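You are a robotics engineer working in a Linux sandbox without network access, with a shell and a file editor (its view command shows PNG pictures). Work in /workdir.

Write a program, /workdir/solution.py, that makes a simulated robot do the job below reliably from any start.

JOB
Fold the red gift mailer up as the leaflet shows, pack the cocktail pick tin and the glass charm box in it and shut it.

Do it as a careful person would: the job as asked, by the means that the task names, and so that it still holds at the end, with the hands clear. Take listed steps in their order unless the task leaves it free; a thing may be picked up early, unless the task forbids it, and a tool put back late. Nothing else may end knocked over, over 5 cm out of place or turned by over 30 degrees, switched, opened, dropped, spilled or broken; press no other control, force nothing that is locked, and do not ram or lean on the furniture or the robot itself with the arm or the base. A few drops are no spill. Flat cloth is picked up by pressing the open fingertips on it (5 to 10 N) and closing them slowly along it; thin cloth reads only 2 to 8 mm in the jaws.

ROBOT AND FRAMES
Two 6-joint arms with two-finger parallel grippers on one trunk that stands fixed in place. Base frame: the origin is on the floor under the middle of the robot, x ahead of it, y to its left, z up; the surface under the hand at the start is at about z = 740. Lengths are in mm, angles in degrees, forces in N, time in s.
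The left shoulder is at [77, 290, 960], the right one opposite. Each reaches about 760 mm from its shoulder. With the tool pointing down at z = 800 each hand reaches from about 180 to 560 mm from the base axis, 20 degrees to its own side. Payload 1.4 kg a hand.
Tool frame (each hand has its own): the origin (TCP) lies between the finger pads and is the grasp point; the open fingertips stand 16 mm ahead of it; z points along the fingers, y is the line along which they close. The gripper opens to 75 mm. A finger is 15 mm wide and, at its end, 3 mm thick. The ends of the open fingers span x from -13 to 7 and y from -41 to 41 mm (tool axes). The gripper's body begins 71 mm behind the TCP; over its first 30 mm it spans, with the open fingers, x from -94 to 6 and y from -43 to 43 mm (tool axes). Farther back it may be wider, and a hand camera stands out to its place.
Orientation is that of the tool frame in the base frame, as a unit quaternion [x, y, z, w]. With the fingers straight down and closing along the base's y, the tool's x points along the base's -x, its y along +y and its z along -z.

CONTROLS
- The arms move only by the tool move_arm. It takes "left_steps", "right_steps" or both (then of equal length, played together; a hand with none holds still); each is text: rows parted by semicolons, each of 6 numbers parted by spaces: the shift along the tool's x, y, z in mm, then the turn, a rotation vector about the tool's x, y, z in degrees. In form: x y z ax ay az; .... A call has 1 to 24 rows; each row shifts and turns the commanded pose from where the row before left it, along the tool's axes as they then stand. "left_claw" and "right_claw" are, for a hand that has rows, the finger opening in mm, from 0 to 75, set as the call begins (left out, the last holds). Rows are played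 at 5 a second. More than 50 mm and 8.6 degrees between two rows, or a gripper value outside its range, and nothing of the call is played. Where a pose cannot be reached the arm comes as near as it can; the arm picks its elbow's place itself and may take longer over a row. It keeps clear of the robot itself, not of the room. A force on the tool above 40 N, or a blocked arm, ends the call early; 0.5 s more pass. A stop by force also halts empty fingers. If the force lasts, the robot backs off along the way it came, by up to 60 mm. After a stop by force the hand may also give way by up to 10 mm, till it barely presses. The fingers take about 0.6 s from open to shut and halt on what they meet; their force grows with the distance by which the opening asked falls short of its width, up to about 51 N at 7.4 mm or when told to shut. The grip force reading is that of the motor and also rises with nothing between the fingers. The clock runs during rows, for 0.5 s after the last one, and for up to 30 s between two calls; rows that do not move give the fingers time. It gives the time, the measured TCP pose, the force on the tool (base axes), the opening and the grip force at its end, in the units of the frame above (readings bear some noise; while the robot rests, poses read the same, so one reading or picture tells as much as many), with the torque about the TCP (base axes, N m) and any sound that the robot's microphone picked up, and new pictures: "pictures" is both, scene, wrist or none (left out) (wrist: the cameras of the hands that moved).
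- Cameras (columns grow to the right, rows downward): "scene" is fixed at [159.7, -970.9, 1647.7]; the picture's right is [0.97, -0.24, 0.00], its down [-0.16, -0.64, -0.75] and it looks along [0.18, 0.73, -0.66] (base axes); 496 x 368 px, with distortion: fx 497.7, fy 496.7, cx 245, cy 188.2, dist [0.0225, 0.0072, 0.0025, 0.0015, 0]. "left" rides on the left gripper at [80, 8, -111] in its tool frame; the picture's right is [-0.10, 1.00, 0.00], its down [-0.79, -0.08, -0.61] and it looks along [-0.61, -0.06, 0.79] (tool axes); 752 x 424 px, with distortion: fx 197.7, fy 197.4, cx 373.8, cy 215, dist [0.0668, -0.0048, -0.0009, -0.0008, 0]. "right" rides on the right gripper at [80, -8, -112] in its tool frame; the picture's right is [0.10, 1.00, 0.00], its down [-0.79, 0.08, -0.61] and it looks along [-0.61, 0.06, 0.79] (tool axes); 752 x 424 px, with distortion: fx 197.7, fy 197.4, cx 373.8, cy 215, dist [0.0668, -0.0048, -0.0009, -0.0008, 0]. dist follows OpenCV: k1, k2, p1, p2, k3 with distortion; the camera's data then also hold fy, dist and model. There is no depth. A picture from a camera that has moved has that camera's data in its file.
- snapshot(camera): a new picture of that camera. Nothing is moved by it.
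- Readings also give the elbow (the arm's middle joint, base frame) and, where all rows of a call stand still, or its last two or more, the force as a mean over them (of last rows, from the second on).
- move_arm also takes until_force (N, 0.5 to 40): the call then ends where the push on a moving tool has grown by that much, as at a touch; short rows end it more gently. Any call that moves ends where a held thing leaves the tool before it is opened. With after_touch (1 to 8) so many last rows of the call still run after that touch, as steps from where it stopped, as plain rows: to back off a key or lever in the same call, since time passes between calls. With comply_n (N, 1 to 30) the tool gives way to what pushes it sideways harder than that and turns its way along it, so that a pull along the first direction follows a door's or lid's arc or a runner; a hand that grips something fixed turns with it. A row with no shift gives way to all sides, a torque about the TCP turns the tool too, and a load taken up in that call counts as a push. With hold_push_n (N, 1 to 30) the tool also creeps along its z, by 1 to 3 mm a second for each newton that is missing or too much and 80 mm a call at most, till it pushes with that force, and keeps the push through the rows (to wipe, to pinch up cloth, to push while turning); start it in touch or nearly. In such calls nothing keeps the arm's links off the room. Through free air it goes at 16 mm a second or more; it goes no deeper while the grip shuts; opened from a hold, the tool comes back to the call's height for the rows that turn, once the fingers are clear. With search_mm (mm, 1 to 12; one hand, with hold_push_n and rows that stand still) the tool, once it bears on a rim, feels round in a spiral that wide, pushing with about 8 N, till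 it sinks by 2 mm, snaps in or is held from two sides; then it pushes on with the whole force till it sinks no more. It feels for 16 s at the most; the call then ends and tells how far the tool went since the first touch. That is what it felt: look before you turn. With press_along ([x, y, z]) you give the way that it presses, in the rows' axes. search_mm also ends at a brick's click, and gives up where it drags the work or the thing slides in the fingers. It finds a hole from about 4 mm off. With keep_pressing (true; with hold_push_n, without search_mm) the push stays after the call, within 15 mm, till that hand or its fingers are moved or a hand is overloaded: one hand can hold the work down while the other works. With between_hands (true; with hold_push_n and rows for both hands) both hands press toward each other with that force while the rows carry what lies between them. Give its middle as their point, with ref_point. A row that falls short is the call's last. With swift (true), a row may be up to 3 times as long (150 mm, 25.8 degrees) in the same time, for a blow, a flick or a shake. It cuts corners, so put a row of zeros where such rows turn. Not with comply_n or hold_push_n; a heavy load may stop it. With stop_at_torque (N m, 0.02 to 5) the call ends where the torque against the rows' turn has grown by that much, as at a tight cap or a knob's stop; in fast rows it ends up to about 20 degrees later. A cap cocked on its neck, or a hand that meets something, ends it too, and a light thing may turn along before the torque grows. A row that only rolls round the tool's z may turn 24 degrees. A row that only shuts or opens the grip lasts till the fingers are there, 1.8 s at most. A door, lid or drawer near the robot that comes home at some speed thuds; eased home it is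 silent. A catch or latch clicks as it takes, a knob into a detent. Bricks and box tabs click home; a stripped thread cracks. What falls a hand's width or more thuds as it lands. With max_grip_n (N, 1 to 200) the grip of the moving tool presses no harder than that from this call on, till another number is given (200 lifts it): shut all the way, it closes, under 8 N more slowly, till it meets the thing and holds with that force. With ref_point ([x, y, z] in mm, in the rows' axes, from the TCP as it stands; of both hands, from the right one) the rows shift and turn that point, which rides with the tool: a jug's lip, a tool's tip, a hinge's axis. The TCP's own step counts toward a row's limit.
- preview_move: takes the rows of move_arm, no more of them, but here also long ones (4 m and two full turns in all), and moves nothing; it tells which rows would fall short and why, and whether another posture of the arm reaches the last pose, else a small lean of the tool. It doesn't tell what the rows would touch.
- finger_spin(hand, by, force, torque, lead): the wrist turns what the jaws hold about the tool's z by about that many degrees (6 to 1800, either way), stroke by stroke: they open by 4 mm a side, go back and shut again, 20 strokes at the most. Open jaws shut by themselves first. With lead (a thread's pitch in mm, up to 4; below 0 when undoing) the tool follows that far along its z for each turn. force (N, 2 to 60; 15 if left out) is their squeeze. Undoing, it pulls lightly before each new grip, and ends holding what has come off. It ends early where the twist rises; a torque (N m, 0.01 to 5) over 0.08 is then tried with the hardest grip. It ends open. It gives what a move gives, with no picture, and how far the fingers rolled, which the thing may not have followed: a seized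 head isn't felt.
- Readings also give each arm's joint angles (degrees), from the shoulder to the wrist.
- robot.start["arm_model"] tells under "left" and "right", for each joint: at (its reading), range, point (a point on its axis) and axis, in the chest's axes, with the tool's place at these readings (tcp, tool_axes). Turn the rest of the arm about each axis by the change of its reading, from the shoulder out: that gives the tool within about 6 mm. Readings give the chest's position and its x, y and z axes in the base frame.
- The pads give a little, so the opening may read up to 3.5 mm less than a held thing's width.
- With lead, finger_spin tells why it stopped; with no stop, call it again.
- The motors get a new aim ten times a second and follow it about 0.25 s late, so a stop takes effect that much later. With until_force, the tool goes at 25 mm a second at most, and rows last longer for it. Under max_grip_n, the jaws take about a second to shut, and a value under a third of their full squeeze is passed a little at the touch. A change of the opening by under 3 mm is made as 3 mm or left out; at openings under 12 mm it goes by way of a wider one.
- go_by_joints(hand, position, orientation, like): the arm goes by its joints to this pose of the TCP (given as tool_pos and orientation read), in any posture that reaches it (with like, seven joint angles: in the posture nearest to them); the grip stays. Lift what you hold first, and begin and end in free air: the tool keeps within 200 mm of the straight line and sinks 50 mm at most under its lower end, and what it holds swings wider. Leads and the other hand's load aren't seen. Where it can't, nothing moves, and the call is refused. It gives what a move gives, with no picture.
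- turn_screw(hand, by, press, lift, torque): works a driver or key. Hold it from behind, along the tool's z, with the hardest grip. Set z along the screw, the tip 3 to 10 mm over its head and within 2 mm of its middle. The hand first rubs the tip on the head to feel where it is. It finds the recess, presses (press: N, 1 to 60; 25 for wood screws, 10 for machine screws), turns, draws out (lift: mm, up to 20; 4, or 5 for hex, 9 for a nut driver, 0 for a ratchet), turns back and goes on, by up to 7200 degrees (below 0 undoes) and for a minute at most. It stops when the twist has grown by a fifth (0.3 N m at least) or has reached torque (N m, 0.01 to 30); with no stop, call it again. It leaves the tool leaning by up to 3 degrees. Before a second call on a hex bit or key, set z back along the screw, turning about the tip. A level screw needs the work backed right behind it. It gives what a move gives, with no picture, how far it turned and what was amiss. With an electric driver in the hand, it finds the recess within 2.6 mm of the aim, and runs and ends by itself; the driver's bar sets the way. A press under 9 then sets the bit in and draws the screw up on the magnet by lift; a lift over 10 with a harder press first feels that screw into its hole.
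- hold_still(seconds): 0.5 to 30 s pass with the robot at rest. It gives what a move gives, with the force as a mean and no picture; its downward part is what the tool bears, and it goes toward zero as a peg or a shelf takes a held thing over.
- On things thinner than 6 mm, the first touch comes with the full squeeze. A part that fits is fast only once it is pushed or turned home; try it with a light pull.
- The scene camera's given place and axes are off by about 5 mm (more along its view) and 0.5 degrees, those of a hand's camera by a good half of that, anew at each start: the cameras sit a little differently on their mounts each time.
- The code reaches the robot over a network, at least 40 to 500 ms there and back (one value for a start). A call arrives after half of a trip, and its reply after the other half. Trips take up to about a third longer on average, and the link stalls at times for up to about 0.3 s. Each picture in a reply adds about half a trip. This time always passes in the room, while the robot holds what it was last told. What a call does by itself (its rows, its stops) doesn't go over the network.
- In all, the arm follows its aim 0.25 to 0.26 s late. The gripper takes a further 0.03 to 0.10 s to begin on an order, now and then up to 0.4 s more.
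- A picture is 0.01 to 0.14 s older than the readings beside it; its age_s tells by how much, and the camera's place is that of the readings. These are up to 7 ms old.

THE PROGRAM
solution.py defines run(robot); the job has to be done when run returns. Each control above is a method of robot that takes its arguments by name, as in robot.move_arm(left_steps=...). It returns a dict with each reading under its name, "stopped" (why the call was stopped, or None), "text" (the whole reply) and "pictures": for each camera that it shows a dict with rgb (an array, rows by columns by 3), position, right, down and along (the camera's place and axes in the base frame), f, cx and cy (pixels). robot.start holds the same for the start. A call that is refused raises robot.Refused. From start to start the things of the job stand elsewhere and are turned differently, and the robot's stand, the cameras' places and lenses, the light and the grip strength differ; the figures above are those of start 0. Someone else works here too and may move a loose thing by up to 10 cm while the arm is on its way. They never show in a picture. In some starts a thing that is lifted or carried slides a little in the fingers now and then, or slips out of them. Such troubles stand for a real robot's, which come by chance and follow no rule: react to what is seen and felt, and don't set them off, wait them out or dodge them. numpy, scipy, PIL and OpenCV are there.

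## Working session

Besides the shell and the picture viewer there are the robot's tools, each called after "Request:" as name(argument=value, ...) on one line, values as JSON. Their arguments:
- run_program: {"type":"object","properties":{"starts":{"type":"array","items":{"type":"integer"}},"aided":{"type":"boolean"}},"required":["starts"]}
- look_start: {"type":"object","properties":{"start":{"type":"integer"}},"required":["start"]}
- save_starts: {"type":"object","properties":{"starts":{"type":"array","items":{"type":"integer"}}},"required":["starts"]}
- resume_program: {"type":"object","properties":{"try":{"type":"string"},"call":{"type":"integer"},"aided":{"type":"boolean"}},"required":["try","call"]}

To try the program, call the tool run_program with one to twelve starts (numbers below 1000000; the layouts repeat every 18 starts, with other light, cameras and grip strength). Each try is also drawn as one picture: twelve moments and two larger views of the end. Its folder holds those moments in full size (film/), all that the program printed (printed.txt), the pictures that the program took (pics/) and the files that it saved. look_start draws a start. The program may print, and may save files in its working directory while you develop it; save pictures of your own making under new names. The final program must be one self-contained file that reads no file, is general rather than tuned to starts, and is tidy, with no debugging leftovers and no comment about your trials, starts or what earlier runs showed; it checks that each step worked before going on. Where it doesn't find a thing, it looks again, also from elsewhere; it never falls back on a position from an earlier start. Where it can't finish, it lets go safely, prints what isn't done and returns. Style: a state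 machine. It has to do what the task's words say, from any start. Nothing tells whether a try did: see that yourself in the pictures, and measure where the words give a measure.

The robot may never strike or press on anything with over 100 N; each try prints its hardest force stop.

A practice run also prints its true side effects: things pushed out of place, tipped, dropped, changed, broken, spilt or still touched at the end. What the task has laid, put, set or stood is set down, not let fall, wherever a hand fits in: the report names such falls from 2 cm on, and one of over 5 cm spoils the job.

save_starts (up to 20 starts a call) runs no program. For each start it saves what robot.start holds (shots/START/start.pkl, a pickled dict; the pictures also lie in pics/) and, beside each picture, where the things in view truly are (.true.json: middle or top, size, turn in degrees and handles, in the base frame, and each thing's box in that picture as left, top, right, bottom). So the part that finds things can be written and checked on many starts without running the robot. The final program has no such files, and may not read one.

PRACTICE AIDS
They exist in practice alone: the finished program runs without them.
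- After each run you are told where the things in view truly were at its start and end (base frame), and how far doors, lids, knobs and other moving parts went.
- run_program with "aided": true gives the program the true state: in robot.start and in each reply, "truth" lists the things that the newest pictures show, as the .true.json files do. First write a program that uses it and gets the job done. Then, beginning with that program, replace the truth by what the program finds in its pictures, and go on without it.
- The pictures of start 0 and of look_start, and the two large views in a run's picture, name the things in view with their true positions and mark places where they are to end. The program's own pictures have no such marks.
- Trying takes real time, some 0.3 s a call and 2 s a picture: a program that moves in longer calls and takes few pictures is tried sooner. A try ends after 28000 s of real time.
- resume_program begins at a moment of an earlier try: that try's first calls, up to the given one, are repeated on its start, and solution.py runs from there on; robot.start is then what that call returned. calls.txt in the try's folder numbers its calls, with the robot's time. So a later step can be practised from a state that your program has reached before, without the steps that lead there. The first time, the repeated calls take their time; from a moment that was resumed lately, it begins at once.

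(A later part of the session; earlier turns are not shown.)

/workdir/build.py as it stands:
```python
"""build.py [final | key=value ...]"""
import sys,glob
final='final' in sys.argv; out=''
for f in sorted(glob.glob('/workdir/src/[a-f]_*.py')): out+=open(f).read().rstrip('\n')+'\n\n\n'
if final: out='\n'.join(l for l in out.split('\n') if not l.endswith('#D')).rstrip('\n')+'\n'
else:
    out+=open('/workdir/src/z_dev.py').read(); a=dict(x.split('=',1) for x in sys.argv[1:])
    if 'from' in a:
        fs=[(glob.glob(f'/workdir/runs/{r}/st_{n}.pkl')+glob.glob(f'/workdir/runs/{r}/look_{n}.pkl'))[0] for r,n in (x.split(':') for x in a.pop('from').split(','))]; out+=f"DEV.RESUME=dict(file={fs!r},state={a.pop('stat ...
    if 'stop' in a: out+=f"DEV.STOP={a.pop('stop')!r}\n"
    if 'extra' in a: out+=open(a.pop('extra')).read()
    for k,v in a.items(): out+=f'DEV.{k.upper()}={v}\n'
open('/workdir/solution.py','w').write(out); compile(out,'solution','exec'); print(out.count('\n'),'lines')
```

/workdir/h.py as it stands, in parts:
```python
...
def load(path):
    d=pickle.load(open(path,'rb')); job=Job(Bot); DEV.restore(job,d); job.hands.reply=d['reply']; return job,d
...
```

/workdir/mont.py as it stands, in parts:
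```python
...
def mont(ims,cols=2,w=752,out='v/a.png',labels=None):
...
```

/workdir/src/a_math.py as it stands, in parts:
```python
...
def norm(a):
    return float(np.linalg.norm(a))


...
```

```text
truly, at the start (base frame, mm): red gift mailer middle [310.0, 40.0, 741.0], turned -70.0 degrees; cocktail pick tin middle [410.0, 389.0, 749.0], turned 1.0 degrees; red gift mailer inside top [314.0, 41.0, 743.0], turned -70.0 degrees; glass charm box middle [392.0, -275.0, 750.0], turned -96.0 degrees; red gift mailer left back ear middle [352.0, 178.0, 741.0], turned to 0.0 degrees (shut 90.0, open 0.0); red gift mailer left lid wing middle [438.0, 199.0, 741.0], turned to 0.0 degrees (shut 90.0, open 0.0); red gift mailer left outer wall middle [267.0, 157.0, 741.0], turned to -0.0 degrees (shut 90.0, open 0.0); red gift mailer left wall top middle [255.0, 190.0, 741.0], turned to 0.0 degrees (shut 90.0, open 0.0); red gift mailer left inner wall middle [244.0, 222.0, 741.0], turned to 0.0 degrees (shut 90.0, open 0.0); red gift mailer right front ear middle [268.0, -98.0, 741.0], turned to -0.0 degrees (shut 90.0, open 0.0); red gift mailer right wall top middle [365.0, -110.0, 741.0], turned to 0.0 degrees (shut 90.0, open 0.0); red gift mailer back wall middle [393.0, 70.0, 741.0], turned to -0.0 degrees (shut 90.0, open 0.0); red gift mailer right outer wall middle [353.0, -77.0, 741.0], turned to -0.0 degrees (shut 90.0, open 0.0); red gift mailer right inner wall middle [377.0, -142.0, 741.0], turned to 0.0 degrees (shut 90.0, open 0.0); red gift mailer lid middle [474.0, 100.0, 741.0], turned to -0.0 degrees (shut 90.0, open 0.0); red gift mailer left front ear middle [189.0, 118.0, 741.0], turned to -0.0 degrees (shut 90.0, open 0.0)
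truly, at the end (base frame, mm): red gift mailer right wall top middle [395.0, -97.0, 805.0], turned to 82.4 degrees (shut 90.0, open 0.0); red gift mailer left wall top middle [389.0, 83.0, 805.0], turned to 81.4 degrees (shut 90.0, open 0.0); red gift mailer right outer wall middle [395.0, -101.0, 773.0], turned to 89.6 degrees (shut 90.0, open 0.0); red gift mailer right inner wall middle [395.0, -94.0, 774.0], turned to 96.9 degrees (shut 90.0, open 0.0); red gift mailer left outer wall middle [388.0, 86.0, 773.0], turned to 89.6 degrees (shut 90.0, open 0.0); red gift mailer left inner wall middle [389.0, 79.0, 775.0], turned to 97.9 degrees (shut 90.0, open 0.0); red gift mailer lid middle [392.0, -7.0, 802.0], turned to 91.5 degrees (shut 90.0, open 0.0); red gift mailer front wall middle [335.0, -9.0, 773.0], turned to 89.3 degrees (shut 90.0, open 0.0); red gift mailer tuck flap middle [338.0, -9.0, 772.0], turned to 88.1 degrees (shut 90.0, open 0.0); red gift mailer back wall middle [448.0, -5.0, 773.0], turned to 91.0 degrees (shut 90.0, open 0.0); mailer leaflet middle [735.0, 77.0, 873.0], turned -111.0 degrees
truly, parts that move: red gift mailer left back ear turns from 90 (shut) to 0 (open) degrees: 0 at the start, -22 to 152 on the way, 89.5 at the end; red gift mailer left lid wing turns from 90 (shut) to 0 (open) degrees: 0 at the start, -1.5 to 89 on the way, 89 at the end; red gift mailer left outer wall turns from 90 (shut) to 0 (open) degrees: -0 at the start, -1 to 90.4 on the way, 89.6 at the end; red gift mailer left wall top turns from 90 (shut) to 0 (open) degrees: 0 at the start, -0.2 to 99.4 on the way, 81.4 at the end; red gift mailer left inner wall turns from 90 (shut) to 0 (open) degrees: 0 at the start, 0 to 110.2 on the way, 97.9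 at the end; red gift mailer right front ear turns from 90 (shut) to 0 (open) degrees: -0 at the start, -13.8 to 149.1 on the way, 89.5 at the end; red gift mailer right wall top turns from 90 (shut) to 0 (open) degrees: 0 at the start, -0.5 to 99.2 on the way, 82.4 at the end; red gift mailer back wall turns from 90 (shut) to 0 (open) degrees: -0 at the start, -0 to 145.6 on the way, 91 at the end
The mailer is folded, packed and shut.

start 1010: the program ran to its end; ended at 1108 s after 470 calls; force stops 0; side effects: none; picture: runs/098_start1010/film.png
truly, at the start (base frame, mm): red gift mailer middle [342.0, 15.0, 741.0], turned -93.0 degrees; cocktail pick tin middle [411.0, 360.0, 749.0], turned 155.0 degrees; red gift mailer inside top [346.0, 14.0, 743.0], turned -93.0 degrees; glass charm box middle [402.0, -323.0, 750.0], turned 70.0 degrees; red gift mailer right front ear middle [250.0, -96.0, 741.0], turned to -0.0 degrees (shut 90.0, open 0.0); red gift mailer left outer wall middle [349.0, 139.0, 741.0], turned to -0.0 degrees (shut 90.0, open 0.0); red gift mailer left front ear middle [262.0, 134.0, 741.0], turned to -0.0 degrees (shut 90.0, open 0.0); red gift mailer left wall top middle [351.0, 174.0, 741.0], turned to 0.0 degrees (shut 90.0, open 0.0); red gift mailer left inner wall middle [353.0, 208.0, 741.0], turned to 0.0 degrees (shut 90.0, open 0.0); red gift mailer front wall middle [255.0, 19.0, 741.0], turned to 0.0 degrees (shut 90.0, open 0.0); red gift mailer right outer wall middle [336.0, -110.0, 741.0], turned to -0.0 degrees (shut 90.0, open 0.0); red gift mailer right wall top middle [334.0, -145.0, 741.0], turned to 0.0 degrees (shut 90.0, open 0.0); red gift mailer left back ear middle [435.0, 125.0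, 741.0], turned to 0.0 degrees (shut 90.0, open 0.0); red gift mailer right inner wall middle [332.0, -179.0, 741.0], turned to 0.0 degrees (shut 90.0, open 0.0); red gift mailer right back ear middle [423.0, -105.0, 741.0], turned to 0.0 degrees (shut 90.0, open 0.0); red gift mailer back wall middle [431.0, 10.0, 741.0], turned to -0.0 degrees (shut 90.0, open 0.0)
truly, at the end (base frame, mm): red gift mailer right wall top middle [401.0, -113.0, 805.0], turned to 82.3 degrees (shut 90.0, open 0.0); red gift mailer left wall top middle [414.0, 67.0, 805.0], turned to 80.8 degrees (shut 90.0, open 0.0); red gift mailer right outer wall middle [401.0, -116.0, 773.0], turned to 89.6 degrees (shut 90.0, open 0.0); red gift mailer right inner wall middle [401.0, -109.0, 774.0], turned to 97.0 degrees (shut 90.0, open 0.0); red gift mailer right lid wing middle [403.0, -105.0, 779.0], turned to 89.0 degrees (shut 90.0, open 0.0); red gift mailer left outer wall middle [414.0, 70.0, 773.0], turned to 89.6 degrees (shut 90.0, open 0.0); red gift mailer left inner wall middle [414.0, 63.0, 775.0], turned to 98.4 degrees (shut 90.0, open 0.0); red gift mailer lid middle [408.0, -23.0, 802.0], turned to 91.5 degrees (shut 90.0, open 0.0); red gift mailer front wall middle [351.0, -19.0, 773.0], turned to 89.3 degrees (shut 90.0, open 0.0); red gift mailer back wall middle [463.0, -27.0, 773.0], turned to 90.9 degrees (shut 90.0, open 0.0); mailer leaflet middle [770.0, 70.0, 873.0], turned -75.0 degrees
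truly, parts that move: red gift mailer right front ear turns from 90 (shut) to 0 (open) degrees: -0 at the start, -12.2 to 148.6 on the way, 89.5 at the end; red gift mailer left outer wall turns from 90 (shut) to 0 (open) degrees: -0 at the start, -0.3 to 90.4 on the way, 89.6 at the end; red gift mailer left front ear turns from 90 (shut) to 0 (open) degrees: -0 at the start, -12.2 to 149.5 on the way, 89.5 at the end; red gift mailer left wall top turns from 90 (shut) to 0 (open) degrees: 0 at the start, -0.3 to 99.4 on the way, 80.8 at the end; red gift mailer left inner wall turns from 90 (shut) to 0 (open) degrees: 0 at the start, 0 to 102.2 on the way, 98.4 at the end; red gift mailer front wall turns from 90 (shut) to 0 (open) degrees: 0 at the start, 0 to 140.8 on the way, 89.3 at the end; red gift mailer right outer wall turns from 90 (shut) to 0 (open) degrees: -0 at the start, -3.1 to 90.4 on the way, 89.6 at the end; red gift mailer right wall top turns from 90 (shut) to 0 (open) degrees: 0 at the start, -0.2 to 98.9 on the way, 82.3 at the end
The mailer is folded, packed and shut.

start 1011: the program ran to its end; ended at 1122 s after 441 calls; force stops 0; side effects: none; picture: runs/098_start1011/film.png
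truly, at the start (base frame, mm): red gift mailer middle [371.0, 92.0, 741.0], turned -125.0 degrees; cocktail pick tin middle [424.0, 456.0, 749.0], turned -92.0 degrees; red gift mailer inside top [374.0, 89.0, 743.0], turned -125.0 degrees; glass charm box middle [438.0, -262.0, 750.0], turned -17.0 degrees; red gift mailer right inner wall middle [260.0, -67.0, 741.0], turned to 0.0 degrees (shut 90.0, open 0.0); red gift mailer right wall top middle [280.0, -39.0, 741.0], turned to 0.0 degrees (shut 90.0, open 0.0); red gift mailer right outer wall middle [300.0, -11.0, 741.0], turned to -0.0 degrees (shut 90.0, open 0.0); red gift mailer right back ear middle [376.0, -52.0, 741.0], turned to 0.0 degrees (shut 90.0, open 0.0); red gift mailer left front ear middle [366.0, 236.0, 741.0], turned to -0.0 degrees (shut 90.0, open 0.0); red gift mailer right front ear middle [234.0, 47.0, 741.0], turned to -0.0 degrees (shut 90.0, open 0.0); red gift mailer front wall middle [299.0, 142.0, 741.0], turned to 0.0 degrees (shut 90.0, open 0.0); red gift mailer left outer wall middle [443.0, 194.0, 741.0], turned to -0.0 degrees (shut 90.0, open 0.0); red gift mailer left wall top middle [463.0, 223.0, 741.0], turned to 0.0 degrees (shut 90.0, open 0.0); red gift mailer right lid wing middle [454.0, -95.0, 741.0], turned to 0.0 degrees (shut 90.0, open 0.0); red gift mailer left inner wall middle [482.0, 251.0, 741.0], turned to 0.0 degrees (shut 90.0, open 0.0); red gift mailer back wall middle [443.0, 41.0, 741.0], turned to -0.0 degrees (shut 90.0, open 0.0)
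truly, at the end (base frame, mm): red gift mailer right wall top middle [416.0, -90.0, 805.0], turned to 79.3 degrees (shut 90.0, open 0.0); red gift mailer left wall top middle [409.0, 90.0, 805.0], turned to 80.4 degrees (shut 90.0, open 0.0); red gift mailer right outer wall middle [417.0, -93.0, 773.0], turned to 89.7 degrees (shut 90.0, open 0.0); red gift mailer right inner wall middle [416.0, -86.0, 775.0], turned to 99.9 degrees (shut 90.0, open 0.0); red gift mailer left outer wall middle [408.0, 94.0, 773.0], turned to 89.6 degrees (shut 90.0, open 0.0); red gift mailer left inner wall middle [409.0, 87.0, 775.0], turned to 98.9 degrees (shut 90.0, open 0.0); red gift mailer left lid wing middle [410.0, 83.0, 779.0], turned to 89.0 degrees (shut 90.0, open 0.0); red gift mailer lid middle [413.0, 0.0, 802.0], turned to 91.5 degrees (shut 90.0, open 0.0); red gift mailer front wall middle [356.0, -2.0, 773.0], turned to 89.3 degrees (shut 90.0, open 0.0); red gift mailer tuck flap middle [359.0, -2.0, 772.0], turned to 88.1 degrees (shut 90.0, open 0.0); red gift mailer back wall middle [468.0, 3.0, 773.0], turned to 90.9 degrees (shut 90.0, open 0.0); mailer leaflet middle [778.0, -59.0, 873.0], turned -95.0 degrees
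truly, parts that move: red gift mailer right inner wall turns from 90 (shut) to 0 (open) degrees: 0 at the start, 0 to 104.3 on the way, 99.9 at the end; red gift mailer right wall top turns from 90 (shut) to 0 (open) degrees: 0 at the start, -0.4 to 98.5 on the way, 79.3 at the end; red gift mailer right outer wall turns from 90 (shut) to 0 (open) degrees: -0 at the start, -0 to 90.4 on the way, 89.7 at the end; red gift mailer right back ear turns from 90 (shut) to 0 (open) degrees: 0 at the start, -15.8 to 154.5 on the way, 89.5 at the end; red gift mailer left front ear turns from 90 (shut) to 0 (open) degrees: -0 at the start, -10.6 to 148.4 on the way, 89.5 at the end; red gift mailer right front ear turns from 90 (shut) to 0 (open) degrees: -0 at the start, -10.6 to 149.5 on the way, 89.5 at the end; red gift mailer front wall turns from 90 (shut) to 0 (open) degrees: 0 at the start, 0 to 140 on the way, 89.3 at the end; red gift mailer left outer wall turns from 90 (shut) to 0 (open) degrees: -0 at the start, -0.5 to 90.4 on the way, 89.6 at the end
The mailer is folded, packed and shut.
```

```bash
cd /workdir && ls runs/098_start1004 runs/098_start1004/pics | tail -50 | tr '\n' ' '; echo; cat lastpics.py mont.py; grep -n "left the tool\|thud" runs/098_start1004/calls.txt | cut -c1-200; head -3 runs/098_start1004/calls.txt | cut -c1-300
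```

```text
432_left.json 432_left.png 432_right.json 432_right.png 432_scene.json 432_scene.png 433_right.json 433_right.png 434_right.json 434_right.png 448_left.json 448_left.png 448_right.json 448_right.png 448_scene.json 448_scene.png 449_right.json 449_right.png 450_right.json 450_right.png 465_left.json 465_left.png 465_right.json 465_right.png 465_scene.json 465_scene.png 473_left.json 473_left.png 473_right.json 473_right.png 473_scene.json 473_scene.png 489_left.json 489_left.png 489_right.json 489_right.png 489_scene.json 489_scene.png 499_left.json 499_left.png 499_right.json 499_right.png 499_scene.json 499_scene.png 521_left.json 521_left.png 521_right.json 521_right.png 521_scene.json 521_scene.png 
import sys,glob
from mont import mont
d=sorted(glob.glob('runs/*'))[-1]; f=sorted(glob.glob(f'{d}/pics/*.png'))[-int(sys.argv[1]):]
mont(f,int(sys.argv[2]) if len(sys.argv)>2 else 2,int(sys.argv[3]) if len(sys.argv)>3 else 640)
import sys,cv2,numpy as np,glob
def mont(ims,cols=2,w=752,out='v/a.png',labels=None):
    L=[]
    for i,im in enumerate(ims):
        if isinstance(im,str): lab=im.split('/')[-1]; im=cv2.imread(im)
        else: lab=labels[i] if labels else ''
        im=cv2.resize(im,(w,int(im.shape[0]*w/im.shape[1])),interpolation=cv2.INTER_CUBIC if w>im.shape[1] else cv2.INTER_AREA)
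        cv2.putText(im,lab,(4,14),0,0.5,(0,255,255),1); L.append(im)
    rows=[]
    for i in range(0,len(L),cols):
        r=L[i:i+cols]; H=max(x.shape[0] for x in r)
        r=[np.pad(x,((0,H-x.shape[0]),(0,0),(0,0))) for x in r]+[np.zeros((H,w,3),np.uint8)]*(cols-len(r))
        rows.append(np.hstack(r))
    cv2.imwrite(out,np.vstack(rows))
if __name__=='__main__':
    d=sys.argv[1]; cols=int(sys.argv[2]); w=int(sys.argv[3])
    if d=='last': d=sorted(glob.glob('runs/*'))[-1]
    fs=[]
    for a in sys.argv[4:]: fs+=sorted(glob.glob(f'{d}/pics/{a}*.png') or glob.glob(f'{d}/{a}*.png'))
    mont(fs,cols,w)
1 2.8 s move_arm
2 4.6 s move_arm
3 7.7 s move_arm
```

```bash
cd /workdir && cat > packed.py <<'E'
"""packed.py RUNNO: per try, the left hand's view after the tin went in, after the box went in, and at the end"""
import sys,glob,json,cv2,numpy as np,os,re
from mont import mont
def crop(png,at,half):
    j=json.load(open(png[:-4]+'.json')); A=np.array([j['right'],j['down'],j['along']]); p=A@(np.array(at)-j['position'])
    x,y=j['f']*p[0]/p[2]+j['cx'],j['f']*p[1]/p[2]+j['cy']; r=int(half*j['f']/np.linalg.norm(p))
    im=cv2.getRectSubPix(cv2.imread(png),(2*r,2*r),(float(x),float(y)))
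    return (255*(im/255.)**0.7).astype(np.uint8)
ims=[];lab=[]
for d in sorted(glob.glob(f'runs/{sys.argv[1]}_*')):
    ns=sorted({int(os.path.basename(f)[:3]) for f in glob.glob(d+'/pics/*.png')})
    kind=[''.join(c[0] for c in ('left','right','scene') if os.path.exists(f'{d}/pics/{n:03d}_{c}.png')) for n in ns]
    after=[i for i in range(1,len(ns)) if kind[i]=='lrs' and kind[i-1] in 'lr']
    tin=[i for i in after if kind[i-1]=='l'][-1]; box=after[-1]
    for i,w in ((tin,'tin'),(box,'box'),(len(ns)-1,'end')):
        ims.append(crop(f'{d}/pics/{ns[i]:03d}_{"scene" if w=="end" else "left"}.png',(402,0,775),135)); lab.append(d.split('start')[1]+' '+w)
mont(ims,9,170,labels=lab)
E
python3 packed.py 098; ls runs/098_start1004/pics/*.png | sed 's/.*\///; s/.png//' | tail -45 | tr '\n' ' '
```

```text
327_scene 355_left 355_right 355_scene 363_left 363_right 363_scene 374_left 374_right 374_scene 402_left 402_right 402_scene 403_left 404_left 419_left 419_right 419_scene 420_right 421_right 432_left 432_right 432_scene 433_right 434_right 448_left 448_right 448_scene 449_right 450_right 465_left 465_right 465_scene 473_left 473_right 473_scene 489_left 489_right 489_scene 499_left 499_right 499_scene 521_left 521_right 521_scene 
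```

View /workdir/v/a.png

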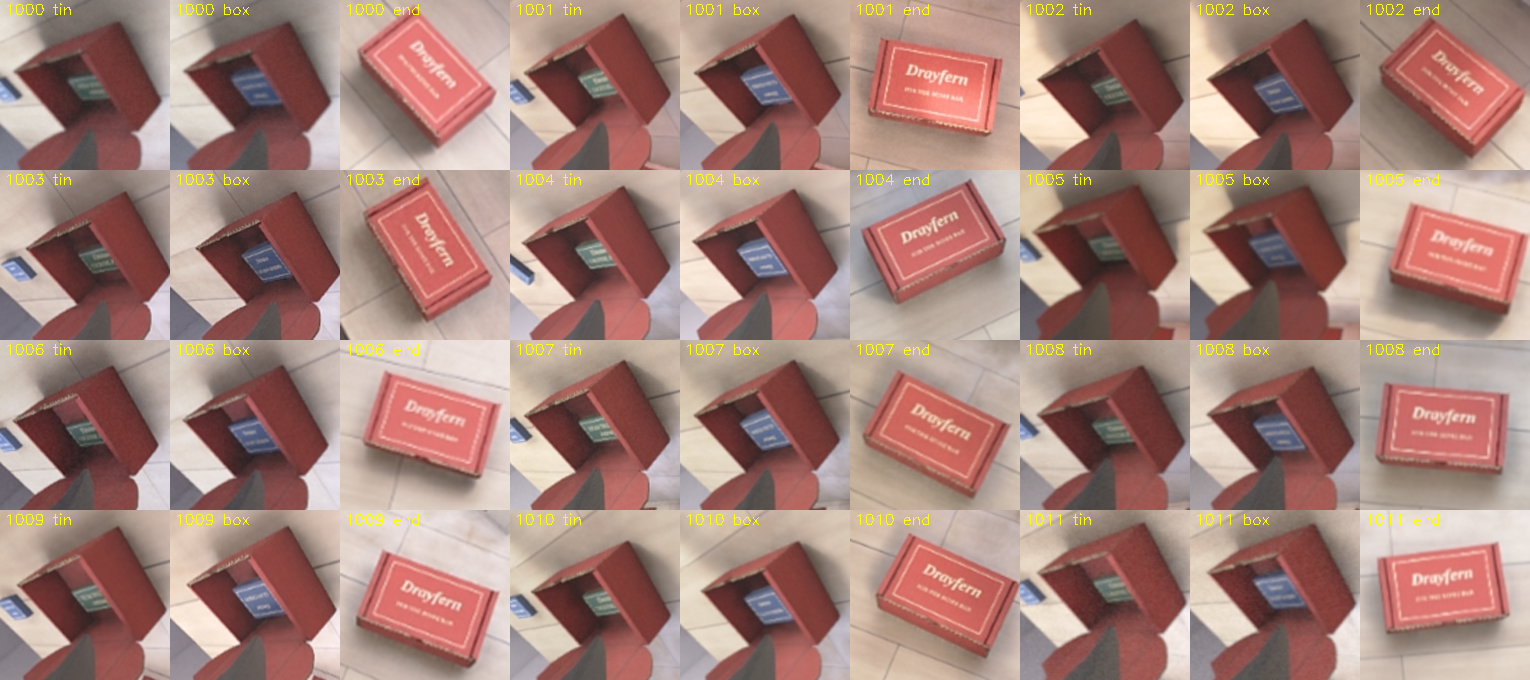

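```bash
cd /workdir && python3 mont.py runs/098_start1004 3 500 419_scene 421_right 432_scene 432_right 434_right 448_scene 448_right 450_right 465_scene; sed -n 395,445p runs/098_start1004/calls.txt | tr '\n' ';' | sed 's/ s move_arm//g'; cat runs/098_start1004/printed.txt; ls runs/098_start1004
```

```text
395 839.8;396 840.8;397 842.1;398 844.2;399 847.4;400 850.9;401 852.4;402 853.3;403 854.1;404 855.5;405 856.3;406 857.1;407 860.7;408 862.3;409 863.1;410 863.9;411 865.6;412 866.4;413 867.8;414 869.2;415 872.4;416 876.5;417 878.0;418 878.9;419 879.7;420 881.1;421 881.9;422 882.7;423 886.3;424 888.3;425 891.5;426 892.6;427 893.4;428 895.0;429 895.9;430 897.3;431 900.5;432 903.8;433 908.1;434 909.7;435 910.5;436 914.3;437 918.9;438 920.3;439 922.9;440 925.9;441 930.2;442 931.8;443 935.2;444 940.7;445 942.1;pack: stopped in row 11 (right hand): the held thing left the tool; the commanded pose is now the measured one
The mailer is folded, packed and shut.
calls.txt
film
film.png
pics
printed.txt
solution.py
```

View /workdir/v/a.png

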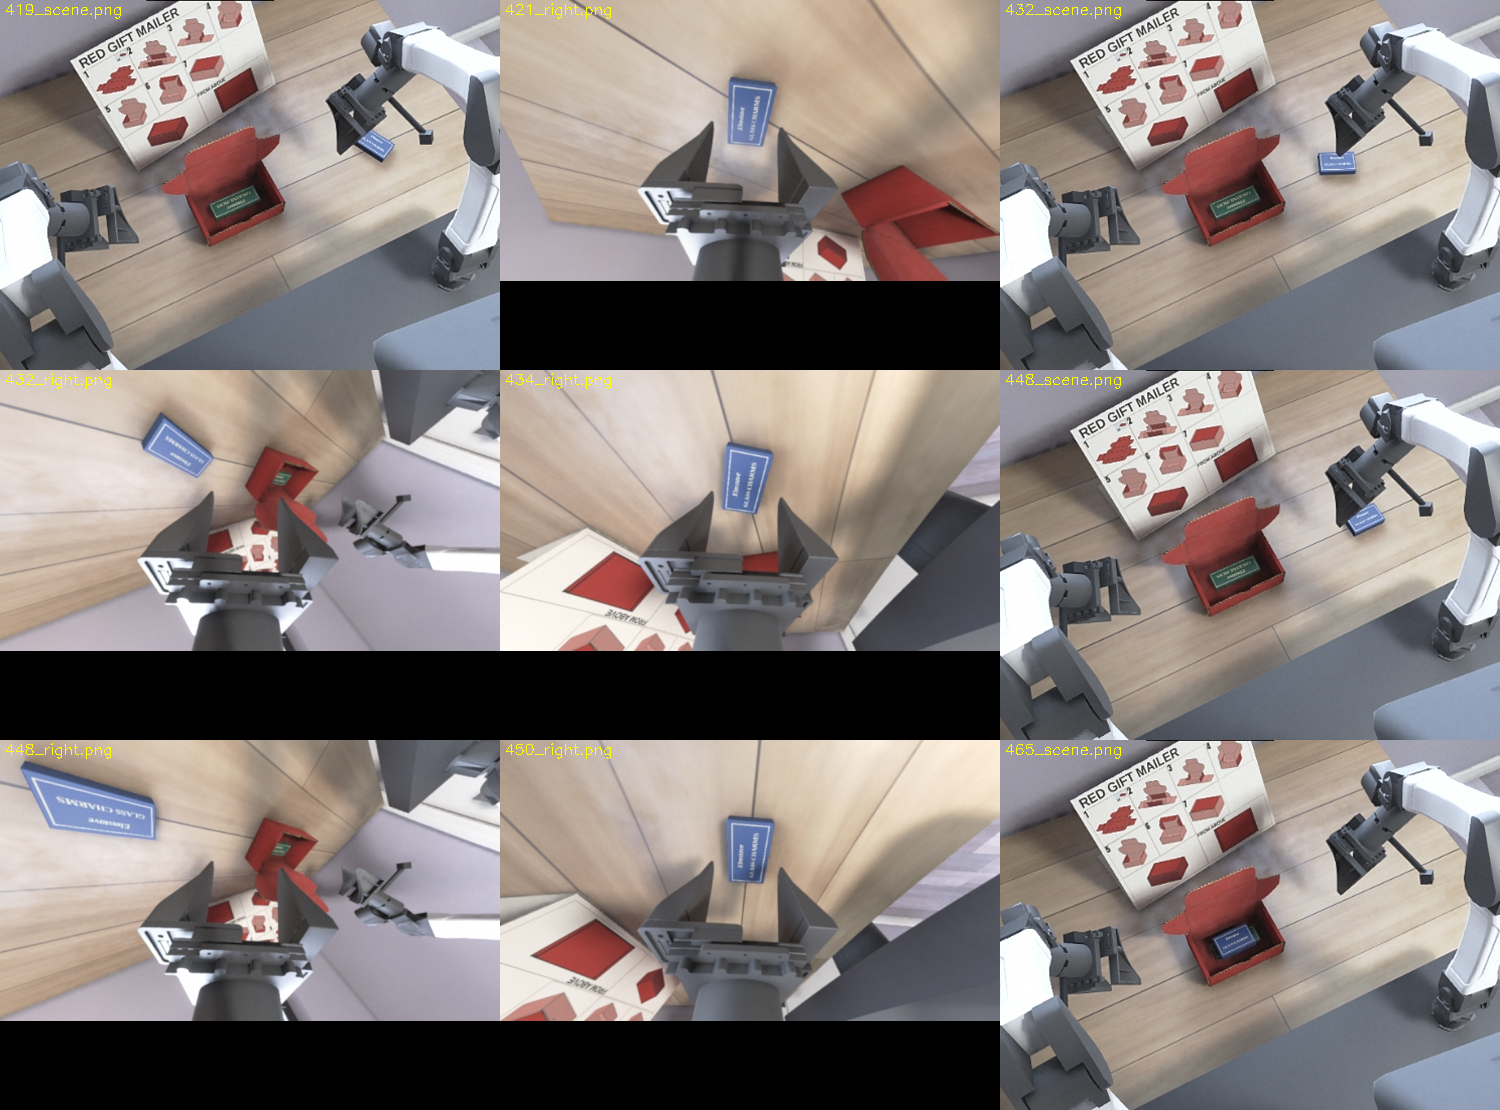

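```bash
cd /workdir && mkdir -p v/src_098 && cp src/*.py v/src_098/ && python3 build.py && grep -h "  item" runs/097_*/out.txt | awk '{$1="";print}' | head -5; for d in runs/097_*; do echo -n "$(grep -c '  item' $d/out.txt) "; done
```

```text
2022 lines
 glass charm box [ 391.5 -207.5 34. ] err [3.5 6.5] 5
 glass charm box [ 390. -207.5 32. ] err [2. 6.5] 3
 cocktail pick tin [381. 378.5 -21. ] err [4. 4.5] 3
 cocktail pick tin [315. 363.5 -21. ] err [3. 6.5] 2
 cocktail pick tin [317. 360. -23.] err [5. 3.] 0
8 10 6 6 10 8 6 8 8 8 8 6 
```

Request:
run_program(starts=[2002,2003,2004,2005,2006,2007,2018,2019,2020,2021,2022,2024], aided=true)

```text
start 2002: the program ran to its end; ended at 1132 s after 498 calls; force stops 0; side effects: none; picture: runs/099_start2002/film.png
truly, at the start (base frame, mm): red gift mailer middle [353.0, -81.0, 741.0], turned -123.0 degrees; cocktail pick tin middle [463.0, 204.0, 749.0], turned -164.0 degrees; red gift mailer inside top [356.0, -83.0, 743.0], turned -123.0 degrees; glass charm box middle [433.0, -363.0, 750.0], turned 69.0 degrees; red gift mailer left front ear middle [342.0, 62.0, 741.0], turned to -0.0 degrees (shut 90.0, open 0.0); red gift mailer front wall middle [279.0, -34.0, 741.0], turned to 0.0 degrees (shut 90.0, open 0.0); red gift mailer right back ear middle [364.0, -225.0, 741.0], turned to 0.0 degrees (shut 90.0, open 0.0); red gift mailer left outer wall middle [420.0, 24.0, 741.0], turned to -0.0 degrees (shut 90.0, open 0.0); red gift mailer right wall top middle [267.0, -216.0, 741.0], turned to 0.0 degrees (shut 90.0, open 0.0); red gift mailer right outer wall middle [286.0, -186.0, 741.0], turned to -0.0 degrees (shut 90.0, open 0.0); red gift mailer right inner wall middle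 [249.0, -245.0, 741.0], turned to 0.0 degrees (shut 90.0, open 0.0); red gift mailer left wall top middle [439.0, 54.0, 741.0], turned to 0.0 degrees (shut 90.0, open 0.0); red gift mailer right lid wing middle [444.0, -264.0, 741.0], turned to 0.0 degrees (shut 90.0, open 0.0); red gift mailer right front ear middle [218.0, -131.0, 741.0], turned to -0.0 degrees (shut 90.0, open 0.0); red gift mailer left inner wall middle [458.0, 83.0, 741.0], turned to 0.0 degrees (shut 90.0, open 0.0); red gift mailer back wall middle [427.0, -129.0, 741.0], turned to -0.0 degrees (shut 90.0, open 0.0)
truly, at the end (base frame, mm): red gift mailer right wall top middle [387.0, -97.0, 805.0], turned to 78.8 degrees (shut 90.0, open 0.0); red gift mailer left wall top middle [384.0, 83.0, 805.0], turned to 81.6 degrees (shut 90.0, open 0.0); red gift mailer right outer wall middle [387.0, -100.0, 773.0], turned to 89.7 degrees (shut 90.0, open 0.0); red gift mailer right inner wall middle [387.0, -93.0, 775.0], turned to 100.5 degrees (shut 90.0, open 0.0); red gift mailer left outer wall middle [384.0, 87.0, 773.0], turned to 89.6 degrees (shut 90.0, open 0.0); red gift mailer right lid wing middle [388.0, -89.0, 779.0], turned to 89.0 degrees (shut 90.0, open 0.0); red gift mailer left inner wall middle [384.0, 79.0, 775.0], turned to 97.7 degrees (shut 90.0, open 0.0); red gift mailer lid middle [386.0, -7.0, 802.0], turned to 91.5 degrees (shut 90.0, open 0.0); red gift mailer front wall middle [328.0, -8.0, 773.0], turned to 89.3 degrees (shut 90.0, open 0.0); mailer leaflet middle [730.0, 41.0, 873.0], turned -74.0 degrees
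truly, parts that move: red gift mailer left front ear turns from 90 (shut) to 0 (open) degrees: -0 at the start, -6.3 to 149.1 on the way, 89.5 at the end; red gift mailer front wall turns from 90 (shut) to 0 (open) degrees: 0 at the start, 0 to 138 on the way, 89.3 at the end; red gift mailer right back ear turns from 90 (shut) to 0 (open) degrees: 0 at the start, -11.3 to 156.5 on the way, 89.5 at the end; red gift mailer left outer wall turns from 90 (shut) to 0 (open) degrees: -0 at the start, -0.3 to 90.4 on the way, 89.6 at the end; red gift mailer right wall top turns from 90 (shut) to 0 (open) degrees: 0 at the start, -0.4 to 96.7 on the way, 78.8 at the end; red gift mailer right outer wall turns from 90 (shut) to 0 (open) degrees: -0 at the start, -0 to 90.4 on the way, 89.7 at the end; red gift mailer right inner wall turns from 90 (shut) to 0 (open) degrees: 0 at the start, -0.1 to 108.9 on the way, 100.5 at the end; red gift mailer left wall top turns from 90 (shut) to 0 (open) degrees: 0 at the start, -0.3 to 99.6 on the way, 81.6 at the end
The mailer is folded, packed and shut.

start 2003: the program ran to its end; ended at 1078 s after 458 calls; force stops 0; side effects: none; picture: runs/099_start2003/film.png
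truly, at the start (base frame, mm): red gift mailer middle [307.0, 21.0, 741.0], turned -86.0 degrees; cocktail pick tin middle [403.0, 249.0, 749.0], turned 23.0 degrees; red gift mailer inside top [311.0, 21.0, 743.0], turned -86.0 degrees; glass charm box middle [314.0, -351.0, 750.0], turned -1.0 degrees; red gift mailer right inner wall middle [321.0, -173.0, 741.0], turned to 0.0 degrees (shut 90.0, open 0.0); red gift mailer right wall top middle [318.0, -138.0, 741.0], turned to 0.0 degrees (shut 90.0, open 0.0); red gift mailer right outer wall middle [316.0, -104.0, 741.0], turned to -0.0 degrees (shut 90.0, open 0.0); red gift mailer right back ear middle [402.0, -88.0, 741.0], turned to 0.0 degrees (shut 90.0, open 0.0); red gift mailer left outer wall middle [298.0, 146.0, 741.0], turned to -0.0 degrees (shut 90.0, open 0.0); red gift mailer left wall top middle [296.0, 180.0, 741.0], turned to 0.0 degrees (shut 90.0, open 0.0); red gift mailer right front ear middle [229.0, -100.0, 741.0], turned to -0.0 degrees (shut 90.0, open 0.0); red gift mailer left inner wall middle [293.0, 215.0, 741.0], turned to 0.0 degrees (shut 90.0, open 0.0); red gift mailer right lid wing middle [489.0, -72.0, 741.0], turned to 0.0 degrees (shut 90.0, open 0.0); red gift mailer left back ear middle [385.0, 142.0, 741.0], turned to 0.0 degrees (shut 90.0, open 0.0); red gift mailer left front ear middle [212.0, 130.0, 741.0], turned to -0.0 degrees (shut 90.0, open 0.0); red gift mailer back wall middle [395.0, 27.0, 741.0], turned to -0.0 degrees (shut 90.0, open 0.0)
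truly, at the end (base frame, mm): red gift mailer right wall top middle [416.0, -94.0, 805.0], turned to 81.5 degrees (shut 90.0, open 0.0); red gift mailer left wall top middle [425.0, 87.0, 805.0], turned to 82.0 degrees (shut 90.0, open 0.0); red gift mailer right outer wall middle [415.0, -97.0, 773.0], turned to 89.6 degrees (shut 90.0, open 0.0); red gift mailer left outer wall middle [425.0, 90.0, 773.0], turned to 89.6 degrees (shut 90.0, open 0.0); red gift mailer right inner wall middle [416.0, -90.0, 775.0], turned to 97.8 degrees (shut 90.0, open 0.0); red gift mailer right lid wing middle [417.0, -86.0, 779.0], turned to 89.0 degrees (shut 90.0, open 0.0); red gift mailer left inner wall middle [425.0, 83.0, 774.0], turned to 97.3 degrees (shut 90.0, open 0.0); red gift mailer lid middle [421.0, -4.0, 802.0], turned to 91.5 degrees (shut 90.0, open 0.0); red gift mailer front wall middle [363.0, -1.0, 773.0], turned to 89.3 degrees (shut 90.0, open 0.0); red gift mailer back wall middle [476.0, -6.0, 773.0], turned to 90.9 degrees (shut 90.0, open 0.0); mailer leaflet middle [701.0, -190.0, 873.0], turned -93.0 degrees
truly, parts that move: red gift mailer right inner wall turns from 90 (shut) to 0 (open) degrees: 0 at the start, 0 to 111 on the way, 97.8 at the end; red gift mailer right wall top turns from 90 (shut) to 0 (open) degrees: 0 at the start, -0.3 to 99 on the way, 81.5 at the end; red gift mailer right outer wall turns from 90 (shut) to 0 (open) degrees: -0 at the start, -1.7 to 90.4 on the way, 89.6 at the end; red gift mailer right back ear turns from 90 (shut) to 0 (open) degrees: 0 at the start, -19.2 to 156 on the way, 89.5 at the end; red gift mailer left outer wall turns from 90 (shut) to 0 (open) degrees: -0 at the start, -0 to 90.4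 on the way, 89.6 at the end; red gift mailer left wall top turns from 90 (shut) to 0 (open) degrees: 0 at the start, -0.4 to 99.1 on the way, 82 at the end; red gift mailer right front ear turns from 90 (shut) to 0 (open) degrees: -0 at the start, -12.9 to 149.2 on the way, 89.5 at the end; red gift mailer left inner wall turns from 90 (shut) to 0 (open) degrees: 0 at the start, 0 to 109.9 on the way, 97.3 at the end
The mailer is folded, packed and shut.

start 2004: the program ran to its end; ended at 1015 s after 477 calls; force stops 0; side effects: none; picture: runs/099_start2004/film.png
truly, at the start (base frame, mm): red gift mailer middle [286.0, -88.0, 741.0], turned -60.0 degrees; cocktail pick tin middle [405.0, 275.0, 749.0], turned -53.0 degrees; red gift mailer inside top [289.0, -86.0, 743.0], turned -60.0 degrees; glass charm box middle [350.0, -388.0, 750.0], turned -126.0 degrees; red gift mailer left back ear middle [305.0, 55.0, 741.0], turned to 0.0 degrees (shut 90.0, open 0.0); red gift mailer left lid wing middle [386.0, 90.0, 741.0], turned to 0.0 degrees (shut 90.0, open 0.0); red gift mailer left outer wall middle [224.0, 21.0, 741.0], turned to -0.0 degrees (shut 90.0, open 0.0); red gift mailer left wall top middle [207.0, 51.0, 741.0], turned to 0.0 degrees (shut 90.0, open 0.0); red gift mailer back wall middle [363.0, -45.0, 741.0], turned to -0.0 degrees (shut 90.0, open 0.0); red gift mailer left inner wall middle [190.0, 81.0, 741.0], turned to 0.0 degrees (shut 90.0, open 0.0); red gift mailer lid middle [438.0, -2.0, 741.0], turned to -0.0 degrees (shut 90.0, open 0.0); red gift mailer tuck flap middle [510.0, 39.0, 741.0], turned to -0.0 degrees (shut 90.0, open 0.0); red gift mailer right front ear middle [267.0, -231.0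, 741.0], turned to -0.0 degrees (shut 90.0, open 0.0); red gift mailer right outer wall middle [347.0, -197.0, 741.0], turned to -0.0 degrees (shut 90.0, open 0.0); red gift mailer left front ear middle [154.0, -31.0, 741.0], turned to -0.0 degrees (shut 90.0, open 0.0); red gift mailer front wall middle [210.0, -131.0, 741.0], turned to 0.0 degrees (shut 90.0, open 0.0)
truly, at the end (base frame, mm): red gift mailer right wall top middle [395.0, -99.0, 805.0], turned to 80.4 degrees (shut 90.0, open 0.0); red gift mailer left wall top middle [398.0, 82.0, 805.0], turned to 79.9 degrees (shut 90.0, open 0.0); red gift mailer right outer wall middle [395.0, -102.0, 773.0], turned to 89.6 degrees (shut 90.0, open 0.0); red gift mailer right inner wall middle [395.0, -95.0, 775.0], turned to 98.8 degrees (shut 90.0, open 0.0); red gift mailer left outer wall middle [398.0, 85.0, 773.0], turned to 89.6 degrees (shut 90.0, open 0.0); red gift mailer right lid wing middle [396.0, -91.0, 779.0], turned to 89.0 degrees (shut 90.0, open 0.0); red gift mailer left inner wall middle [398.0, 78.0, 775.0], turned to 99.4 degrees (shut 90.0, open 0.0); red gift mailer lid middle [397.0, -8.0, 802.0], turned to 91.5 degrees (shut 90.0, open 0.0); red gift mailer front wall middle [339.0, -7.0, 773.0], turned to 89.3 degrees (shut 90.0, open 0.0); mailer leaflet middle [731.0, -81.0, 873.0], turned -83.0 degrees
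truly, parts that move: red gift mailer left back ear turns from 90 (shut) to 0 (open) degrees: 0 at the start, -11.2 to 154.4 on the way, 89.5 at the end; red gift mailer left lid wing turns from 90 (shut) to 0 (open) degrees: 0 at the start, -1.4 to 89.4 on the way, 89 at the end; red gift mailer left outer wall turns from 90 (shut) to 0 (open) degrees: -0 at the start, -0 to 90.4 on the way, 89.6 at the end; red gift mailer left wall top turns from 90 (shut) to 0 (open) degrees: 0 at the start, -0.3 to 99.5 on the way, 79.9 at the end; red gift mailer back wall turns from 90 (shut) to 0 (open) degrees: -0 at the start, -0 to 141.5 on the way, 91.2 at the end; red gift mailer left inner wall turns from 90 (shut) to 0 (open) degrees: 0 at the start, 0 to 109 on the way, 99.4 at the end; red gift mailer lid turns from 90 (shut) to 0 (open) degrees: -0 at the start, -3.5 to 91.5 on the way, 91.5 at the end; red gift mailer tuck flap turns from 90 (shut) to 0 (open) degrees: -0 at the start, -0 to 129 on the way, 88.1 at the end
The mailer is folded, packed and shut.

start 2005: the program ran to its end; ended at 984 s after 453 calls; force stops 0; side effects: none; picture: runs/099_start2005/film.png
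truly, at the start (base frame, mm): red gift mailer middle [379.0, 107.0, 741.0], turned -51.0 degrees; cocktail pick tin middle [495.0, 467.0, 749.0], turned 14.0 degrees; red gift mailer inside top [382.0, 110.0, 743.0], turned -51.0 degrees; glass charm box middle [486.0, -268.0, 750.0], turned -95.0 degrees; red gift mailer left inner wall middle [257.0, 259.0, 741.0], turned to 0.0 degrees (shut 90.0, open 0.0); red gift mailer left wall top middle [278.0, 232.0, 741.0], turned to 0.0 degrees (shut 90.0, open 0.0); red gift mailer left back ear middle [374.0, 251.0, 741.0], turned to 0.0 degrees (shut 90.0, open 0.0); red gift mailer left lid wing middle [449.0, 299.0, 741.0], turned to 0.0 degrees (shut 90.0, open 0.0); red gift mailer left outer wall middle [300.0, 205.0, 741.0], turned to -0.0 degrees (shut 90.0, open 0.0); red gift mailer right front ear middle [383.0, -36.0, 741.0], turned to -0.0 degrees (shut 90.0, open 0.0)
truly, at the end (base frame, mm): red gift mailer right wall top middle [410.0, -93.0, 805.0], turned to 82.4 degrees (shut 90.0, open 0.0); red gift mailer left wall top middle [417.0, 88.0, 805.0], turned to 78.9 degrees (shut 90.0, open 0.0); red gift mailer right outer wall middle [410.0, -96.0, 773.0], turned to 89.6 degrees (shut 90.0, open 0.0); red gift mailer right inner wall middle [410.0, -89.0, 774.0], turned to 96.9 degrees (shut 90.0, open 0.0); red gift mailer right lid wing middle [412.0, -85.0, 779.0], turned to 89.0 degrees (shut 90.0, open 0.0); red gift mailer left outer wall middle [417.0, 91.0, 773.0], turned to 89.7 degrees (shut 90.0, open 0.0); red gift mailer left inner wall middle [417.0, 84.0, 775.0], turned to 100.3 degrees (shut 90.0, open 0.0); red gift mailer lid middle [414.0, -3.0, 802.0], turned to 91.5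 degrees (shut 90.0, open 0.0); red gift mailer front wall middle [357.0, 0.0, 773.0], turned to 89.3 degrees (shut 90.0, open 0.0)
truly, parts that move: red gift mailer left inner wall turns from 90 (shut) to 0 (open) degrees: 0 at the start, -0.2 to 109.3 on the way, 100.3 at the end; red gift mailer left wall top turns from 90 (shut) to 0 (open) degrees: 0 at the start, -0.4 to 99.3 on the way, 78.9 at the end; red gift mailer left back ear turns from 90 (shut) to 0 (open) degrees: 0 at the start, -25.3 to 155.4 on the way, 89.5 at the end; red gift mailer left lid wing turns from 90 (shut) to 0 (open) degrees: 0 at the start, -1.5 to 89.2 on the way, 89 at the end; red gift mailer left outer wall turns from 90 (shut) to 0 (open) degrees: -0 at the start, -0.4 to 90.4 on the way, 89.7 at the end; red gift mailer right front ear turns from 90 (shut) to 0 (open) degrees: -0 at the start, -11.8 to 149.2 on the way, 89.5 at the end; red gift mailer back wall turns from 90 (shut) to 0 (open) degrees: -0 at the start, -0 to 146.8 on the way, 91.2 at the end; red gift mailer left front ear turns from 90 (shut) to 0 (open) degrees: -0 at the start, -11.8 to 149.1 on the way, 89.5 at the end
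The mailer is folded, packed and shut.

start 2006: the program ran to its end; ended at 929 s after 438 calls; force stops 0; side effects: none; picture: runs/099_start2006/film.png
truly, at the start (base frame, mm): red gift mailer middle [390.0, 192.0, 741.0], turned -121.0 degrees; cocktail pick tin middle [486.0, 500.0, 749.0], turned -88.0 degrees; red gift mailer inside top [394.0, 190.0, 743.0], turned -121.0 degrees; glass charm box middle [456.0, -222.0, 750.0], turned 85.0 degrees; red gift mailer front wall middle [315.0, 237.0, 741.0], turned to 0.0 degrees (shut 90.0, open 0.0); red gift mailer left front ear middle [375.0, 335.0, 741.0], turned to -0.0 degrees (shut 90.0, open 0.0); red gift mailer right front ear middle [257.0, 138.0, 741.0], turned to -0.0 degrees (shut 90.0, open 0.0); red gift mailer right inner wall middle [291.0, 25.0, 741.0], turned to 0.0 degrees (shut 90.0, open 0.0); red gift mailer right wall top middle [308.0, 55.0, 741.0], turned to 0.0 degrees (shut 90.0, open 0.0); red gift mailer left outer wall middle [455.0, 299.0, 741.0], turned to -0.0 degrees (shut 90.0, open 0.0); red gift mailer right outer wall middle [326.0, 84.0, 741.0], turned to -0.0 degrees (shut 90.0, open 0.0); red gift mailer left wall top middle [473.0, 329.0, 741.0], turned to 0.0 degrees (shut 90.0, open 0.0); red gift mailer right back ear middle [406.0, 48.0, 741.0], turned to 0.0 degrees (shut 90.0, open 0.0); red gift mailer back wall middle [466.0, 146.0, 741.0], turned to -0.0 degrees (shut 90.0, open 0.0); red gift mailer left inner wall middle [490.0, 358.0, 741.0], turned to 0.0 degrees (shut 90.0, open 0.0); red gift mailer left back ear middle [524.0, 246.0, 741.0], turned to 0.0 degrees (shut 90.0, open 0.0)
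truly, at the end (base frame, mm): red gift mailer right wall top middle [399.0, -93.0, 805.0], turned to 80.0 degrees (shut 90.0, open 0.0); red gift mailer left wall top middle [397.0, 88.0, 805.0], turned to 78.9 degrees (shut 90.0, open 0.0); red gift mailer right outer wall middle [399.0, -96.0, 773.0], turned to 89.6 degrees (shut 90.0, open 0.0); red gift mailer left outer wall middle [397.0, 91.0, 773.0], turned to 89.7 degrees (shut 90.0, open 0.0); red gift mailer right inner wall middle [399.0, -89.0, 775.0], turned to 99.2 degrees (shut 90.0, open 0.0); red gift mailer left inner wall middle [397.0, 84.0, 775.0], turned to 100.3 degrees (shut 90.0, open 0.0); red gift mailer left lid wing middle [399.0, 80.0, 779.0], turned to 89.0 degrees (shut 90.0, open 0.0); red gift mailer lid middle [399.0, -2.0, 802.0], turned to 91.5 degrees (shut 90.0, open 0.0); red gift mailer front wall middle [341.0, -3.0, 773.0], turned to 89.3 degrees (shut 90.0, open 0.0); mailer leaflet middle [799.0, 170.0, 873.0], turned -95.0 degrees
truly, parts that move: red gift mailer front wall turns from 90 (shut) to 0 (open) degrees: 0 at the start, 0 to 139 on the way, 89.3 at the end; red gift mailer left front ear turns from 90 (shut) to 0 (open) degrees: -0 at the start, -8.5 to 148.9 on the way, 89.5 at the end; red gift mailer right front ear turns from 90 (shut) to 0 (open) degrees: -0 at the start, -8.5 to 148.9 on the way, 89.5 at the end; red gift mailer right inner wall turns from 90 (shut) to 0 (open) degrees: 0 at the start, 0 to 106.2 on the way, 99.2 at the end; red gift mailer right wall top turns from 90 (shut) to 0 (open) degrees: 0 at the start, -0.4 to 98 on the way, 80 at the end; red gift mailer left outer wall turns from 90 (shut) to 0 (open) degrees: -0 at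 the start, -1 to 90.4 on the way, 89.7 at the end; red gift mailer right outer wall turns from 90 (shut) to 0 (open) degrees: -0 at the start, -0 to 90.4 on the way, 89.6 at the end; red gift mailer left wall top turns from 90 (shut) to 0 (open) degrees: 0 at the start, -0.4 to 99.5 on the way, 78.9 at the end
The mailer is folded, packed and shut.

start 2007: the program ran to its end; ended at 951 s after 447 calls; force stops 0; side effects: none; picture: runs/099_start2007/film.png
truly, at the start (base frame, mm): red gift mailer middle [267.0, 127.0, 741.0], turned -71.0 degrees; cocktail pick tin middle [377.0, 374.0, 749.0], turned -24.0 degrees; red gift mailer inside top [271.0, 129.0, 743.0], turned -71.0 degrees; glass charm box middle [388.0, -214.0, 750.0], turned -151.0 degrees; red gift mailer left back ear middle [310.0, 265.0, 741.0], turned to 0.0 degrees (shut 90.0, open 0.0); red gift mailer left lid wing middle [397.0, 285.0, 741.0], turned to 0.0 degrees (shut 90.0, open 0.0); red gift mailer left inner wall middle [202.0, 310.0, 741.0], turned to 0.0 degrees (shut 90.0, open 0.0); red gift mailer left wall top middle [214.0, 278.0, 741.0], turned to 0.0 degrees (shut 90.0, open 0.0); red gift mailer left outer wall middle [225.0, 245.0, 741.0], turned to -0.0 degrees (shut 90.0, open 0.0); red gift mailer back wall middle [350.0, 157.0, 741.0], turned to -0.0 degrees (shut 90.0, open 0.0); red gift mailer lid middle [431.0, 185.0, 741.0], turned to -0.0 degrees (shut 90.0, open 0.0); red gift mailer left front ear middle [147.0, 207.0, 741.0], turned to -0.0 degrees (shut 90.0, open 0.0); red gift mailer tuck flap middle [509.0, 213.0, 741.0], turned to -0.0 degrees (shut 90.0, open 0.0); red gift mailer front wall middle [184.0, 98.0, 741.0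], turned to 0.0 degrees (shut 90.0, open 0.0); red gift mailer right lid wing middle [467.0, 86.0, 741.0], turned to 0.0 degrees (shut 90.0, open 0.0); red gift mailer right back ear middle [387.0, 48.0, 741.0], turned to 0.0 degrees (shut 90.0, open 0.0)
truly, at the end (base frame, mm): red gift mailer left wall top middle [398.0, 97.0, 805.0], turned to 80.2 degrees (shut 90.0, open 0.0); red gift mailer right wall top middle [401.0, -84.0, 805.0], turned to 78.9 degrees (shut 90.0, open 0.0); red gift mailer left outer wall middle [398.0, 100.0, 773.0], turned to 89.6 degrees (shut 90.0, open 0.0); red gift mailer right outer wall middle [401.0, -87.0, 773.0], turned to 89.7 degrees (shut 90.0, open 0.0); red gift mailer left inner wall middle [398.0, 93.0, 775.0], turned to 99.0 degrees (shut 90.0, open 0.0); red gift mailer left lid wing middle [400.0, 89.0, 779.0], turned to 89.0 degrees (shut 90.0, open 0.0); red gift mailer right inner wall middle [401.0, -80.0, 775.0], turned to 100.3 degrees (shut 90.0, open 0.0); red gift mailer lid middle [400.0, 6.0, 802.0], turned to 91.5 degrees (shut 90.0, open 0.0); red gift mailer front wall middle [343.0, 5.0, 773.0], turned to 89.3 degrees (shut 90.0, open 0.0); red gift mailer back wall middle [456.0, 7.0, 773.0], turned to 90.9 degrees (shut 90.0, open 0.0); mailer leaflet middle [722.0, 160.0, 873.0], turned -94.0 degrees
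truly, parts that move: red gift mailer left back ear turns from 90 (shut) to 0 (open) degrees: 0 at the start, -22.5 to 153.2 on the way, 89.5 at the end; red gift mailer left lid wing turns from 90 (shut) to 0 (open) degrees: 0 at the start, -0.5 to 89 on the way, 89 at the end; red gift mailer left inner wall turns from 90 (shut) to 0 (open) degrees: 0 at the start, 0 to 105.1 on the way, 99 at the end; red gift mailer left wall top turns from 90 (shut) to 0 (open) degrees: 0 at the start, -0.4 to 99.5 on the way, 80.2 at the end; red gift mailer left outer wall turns from 90 (shut) to 0 (open) degrees: -0 at the start, -0.4 to 90.4 on the way, 89.6 at the end; red gift mailer back wall turns from 90 (shut) to 0 (open) degrees: -0 at the start, -0 to 145.8 on the way, 90.9 at the end; red gift mailer lid turns from 90 (shut) to 0 (open) degrees: -0 at the start, -3.6 to 91.5 on the way, 91.5 at the end; red gift mailer left front ear turns from 90 (shut) to 0 (open) degrees: -0 at the start, -11.5 to 149 on the way, 89.5 at the end
The mailer is folded, packed and shut.

start 2018: the program ran to its end; ended at 949 s after 437 calls; force stops 0; side effects: none; picture: runs/099_start2018/film.png
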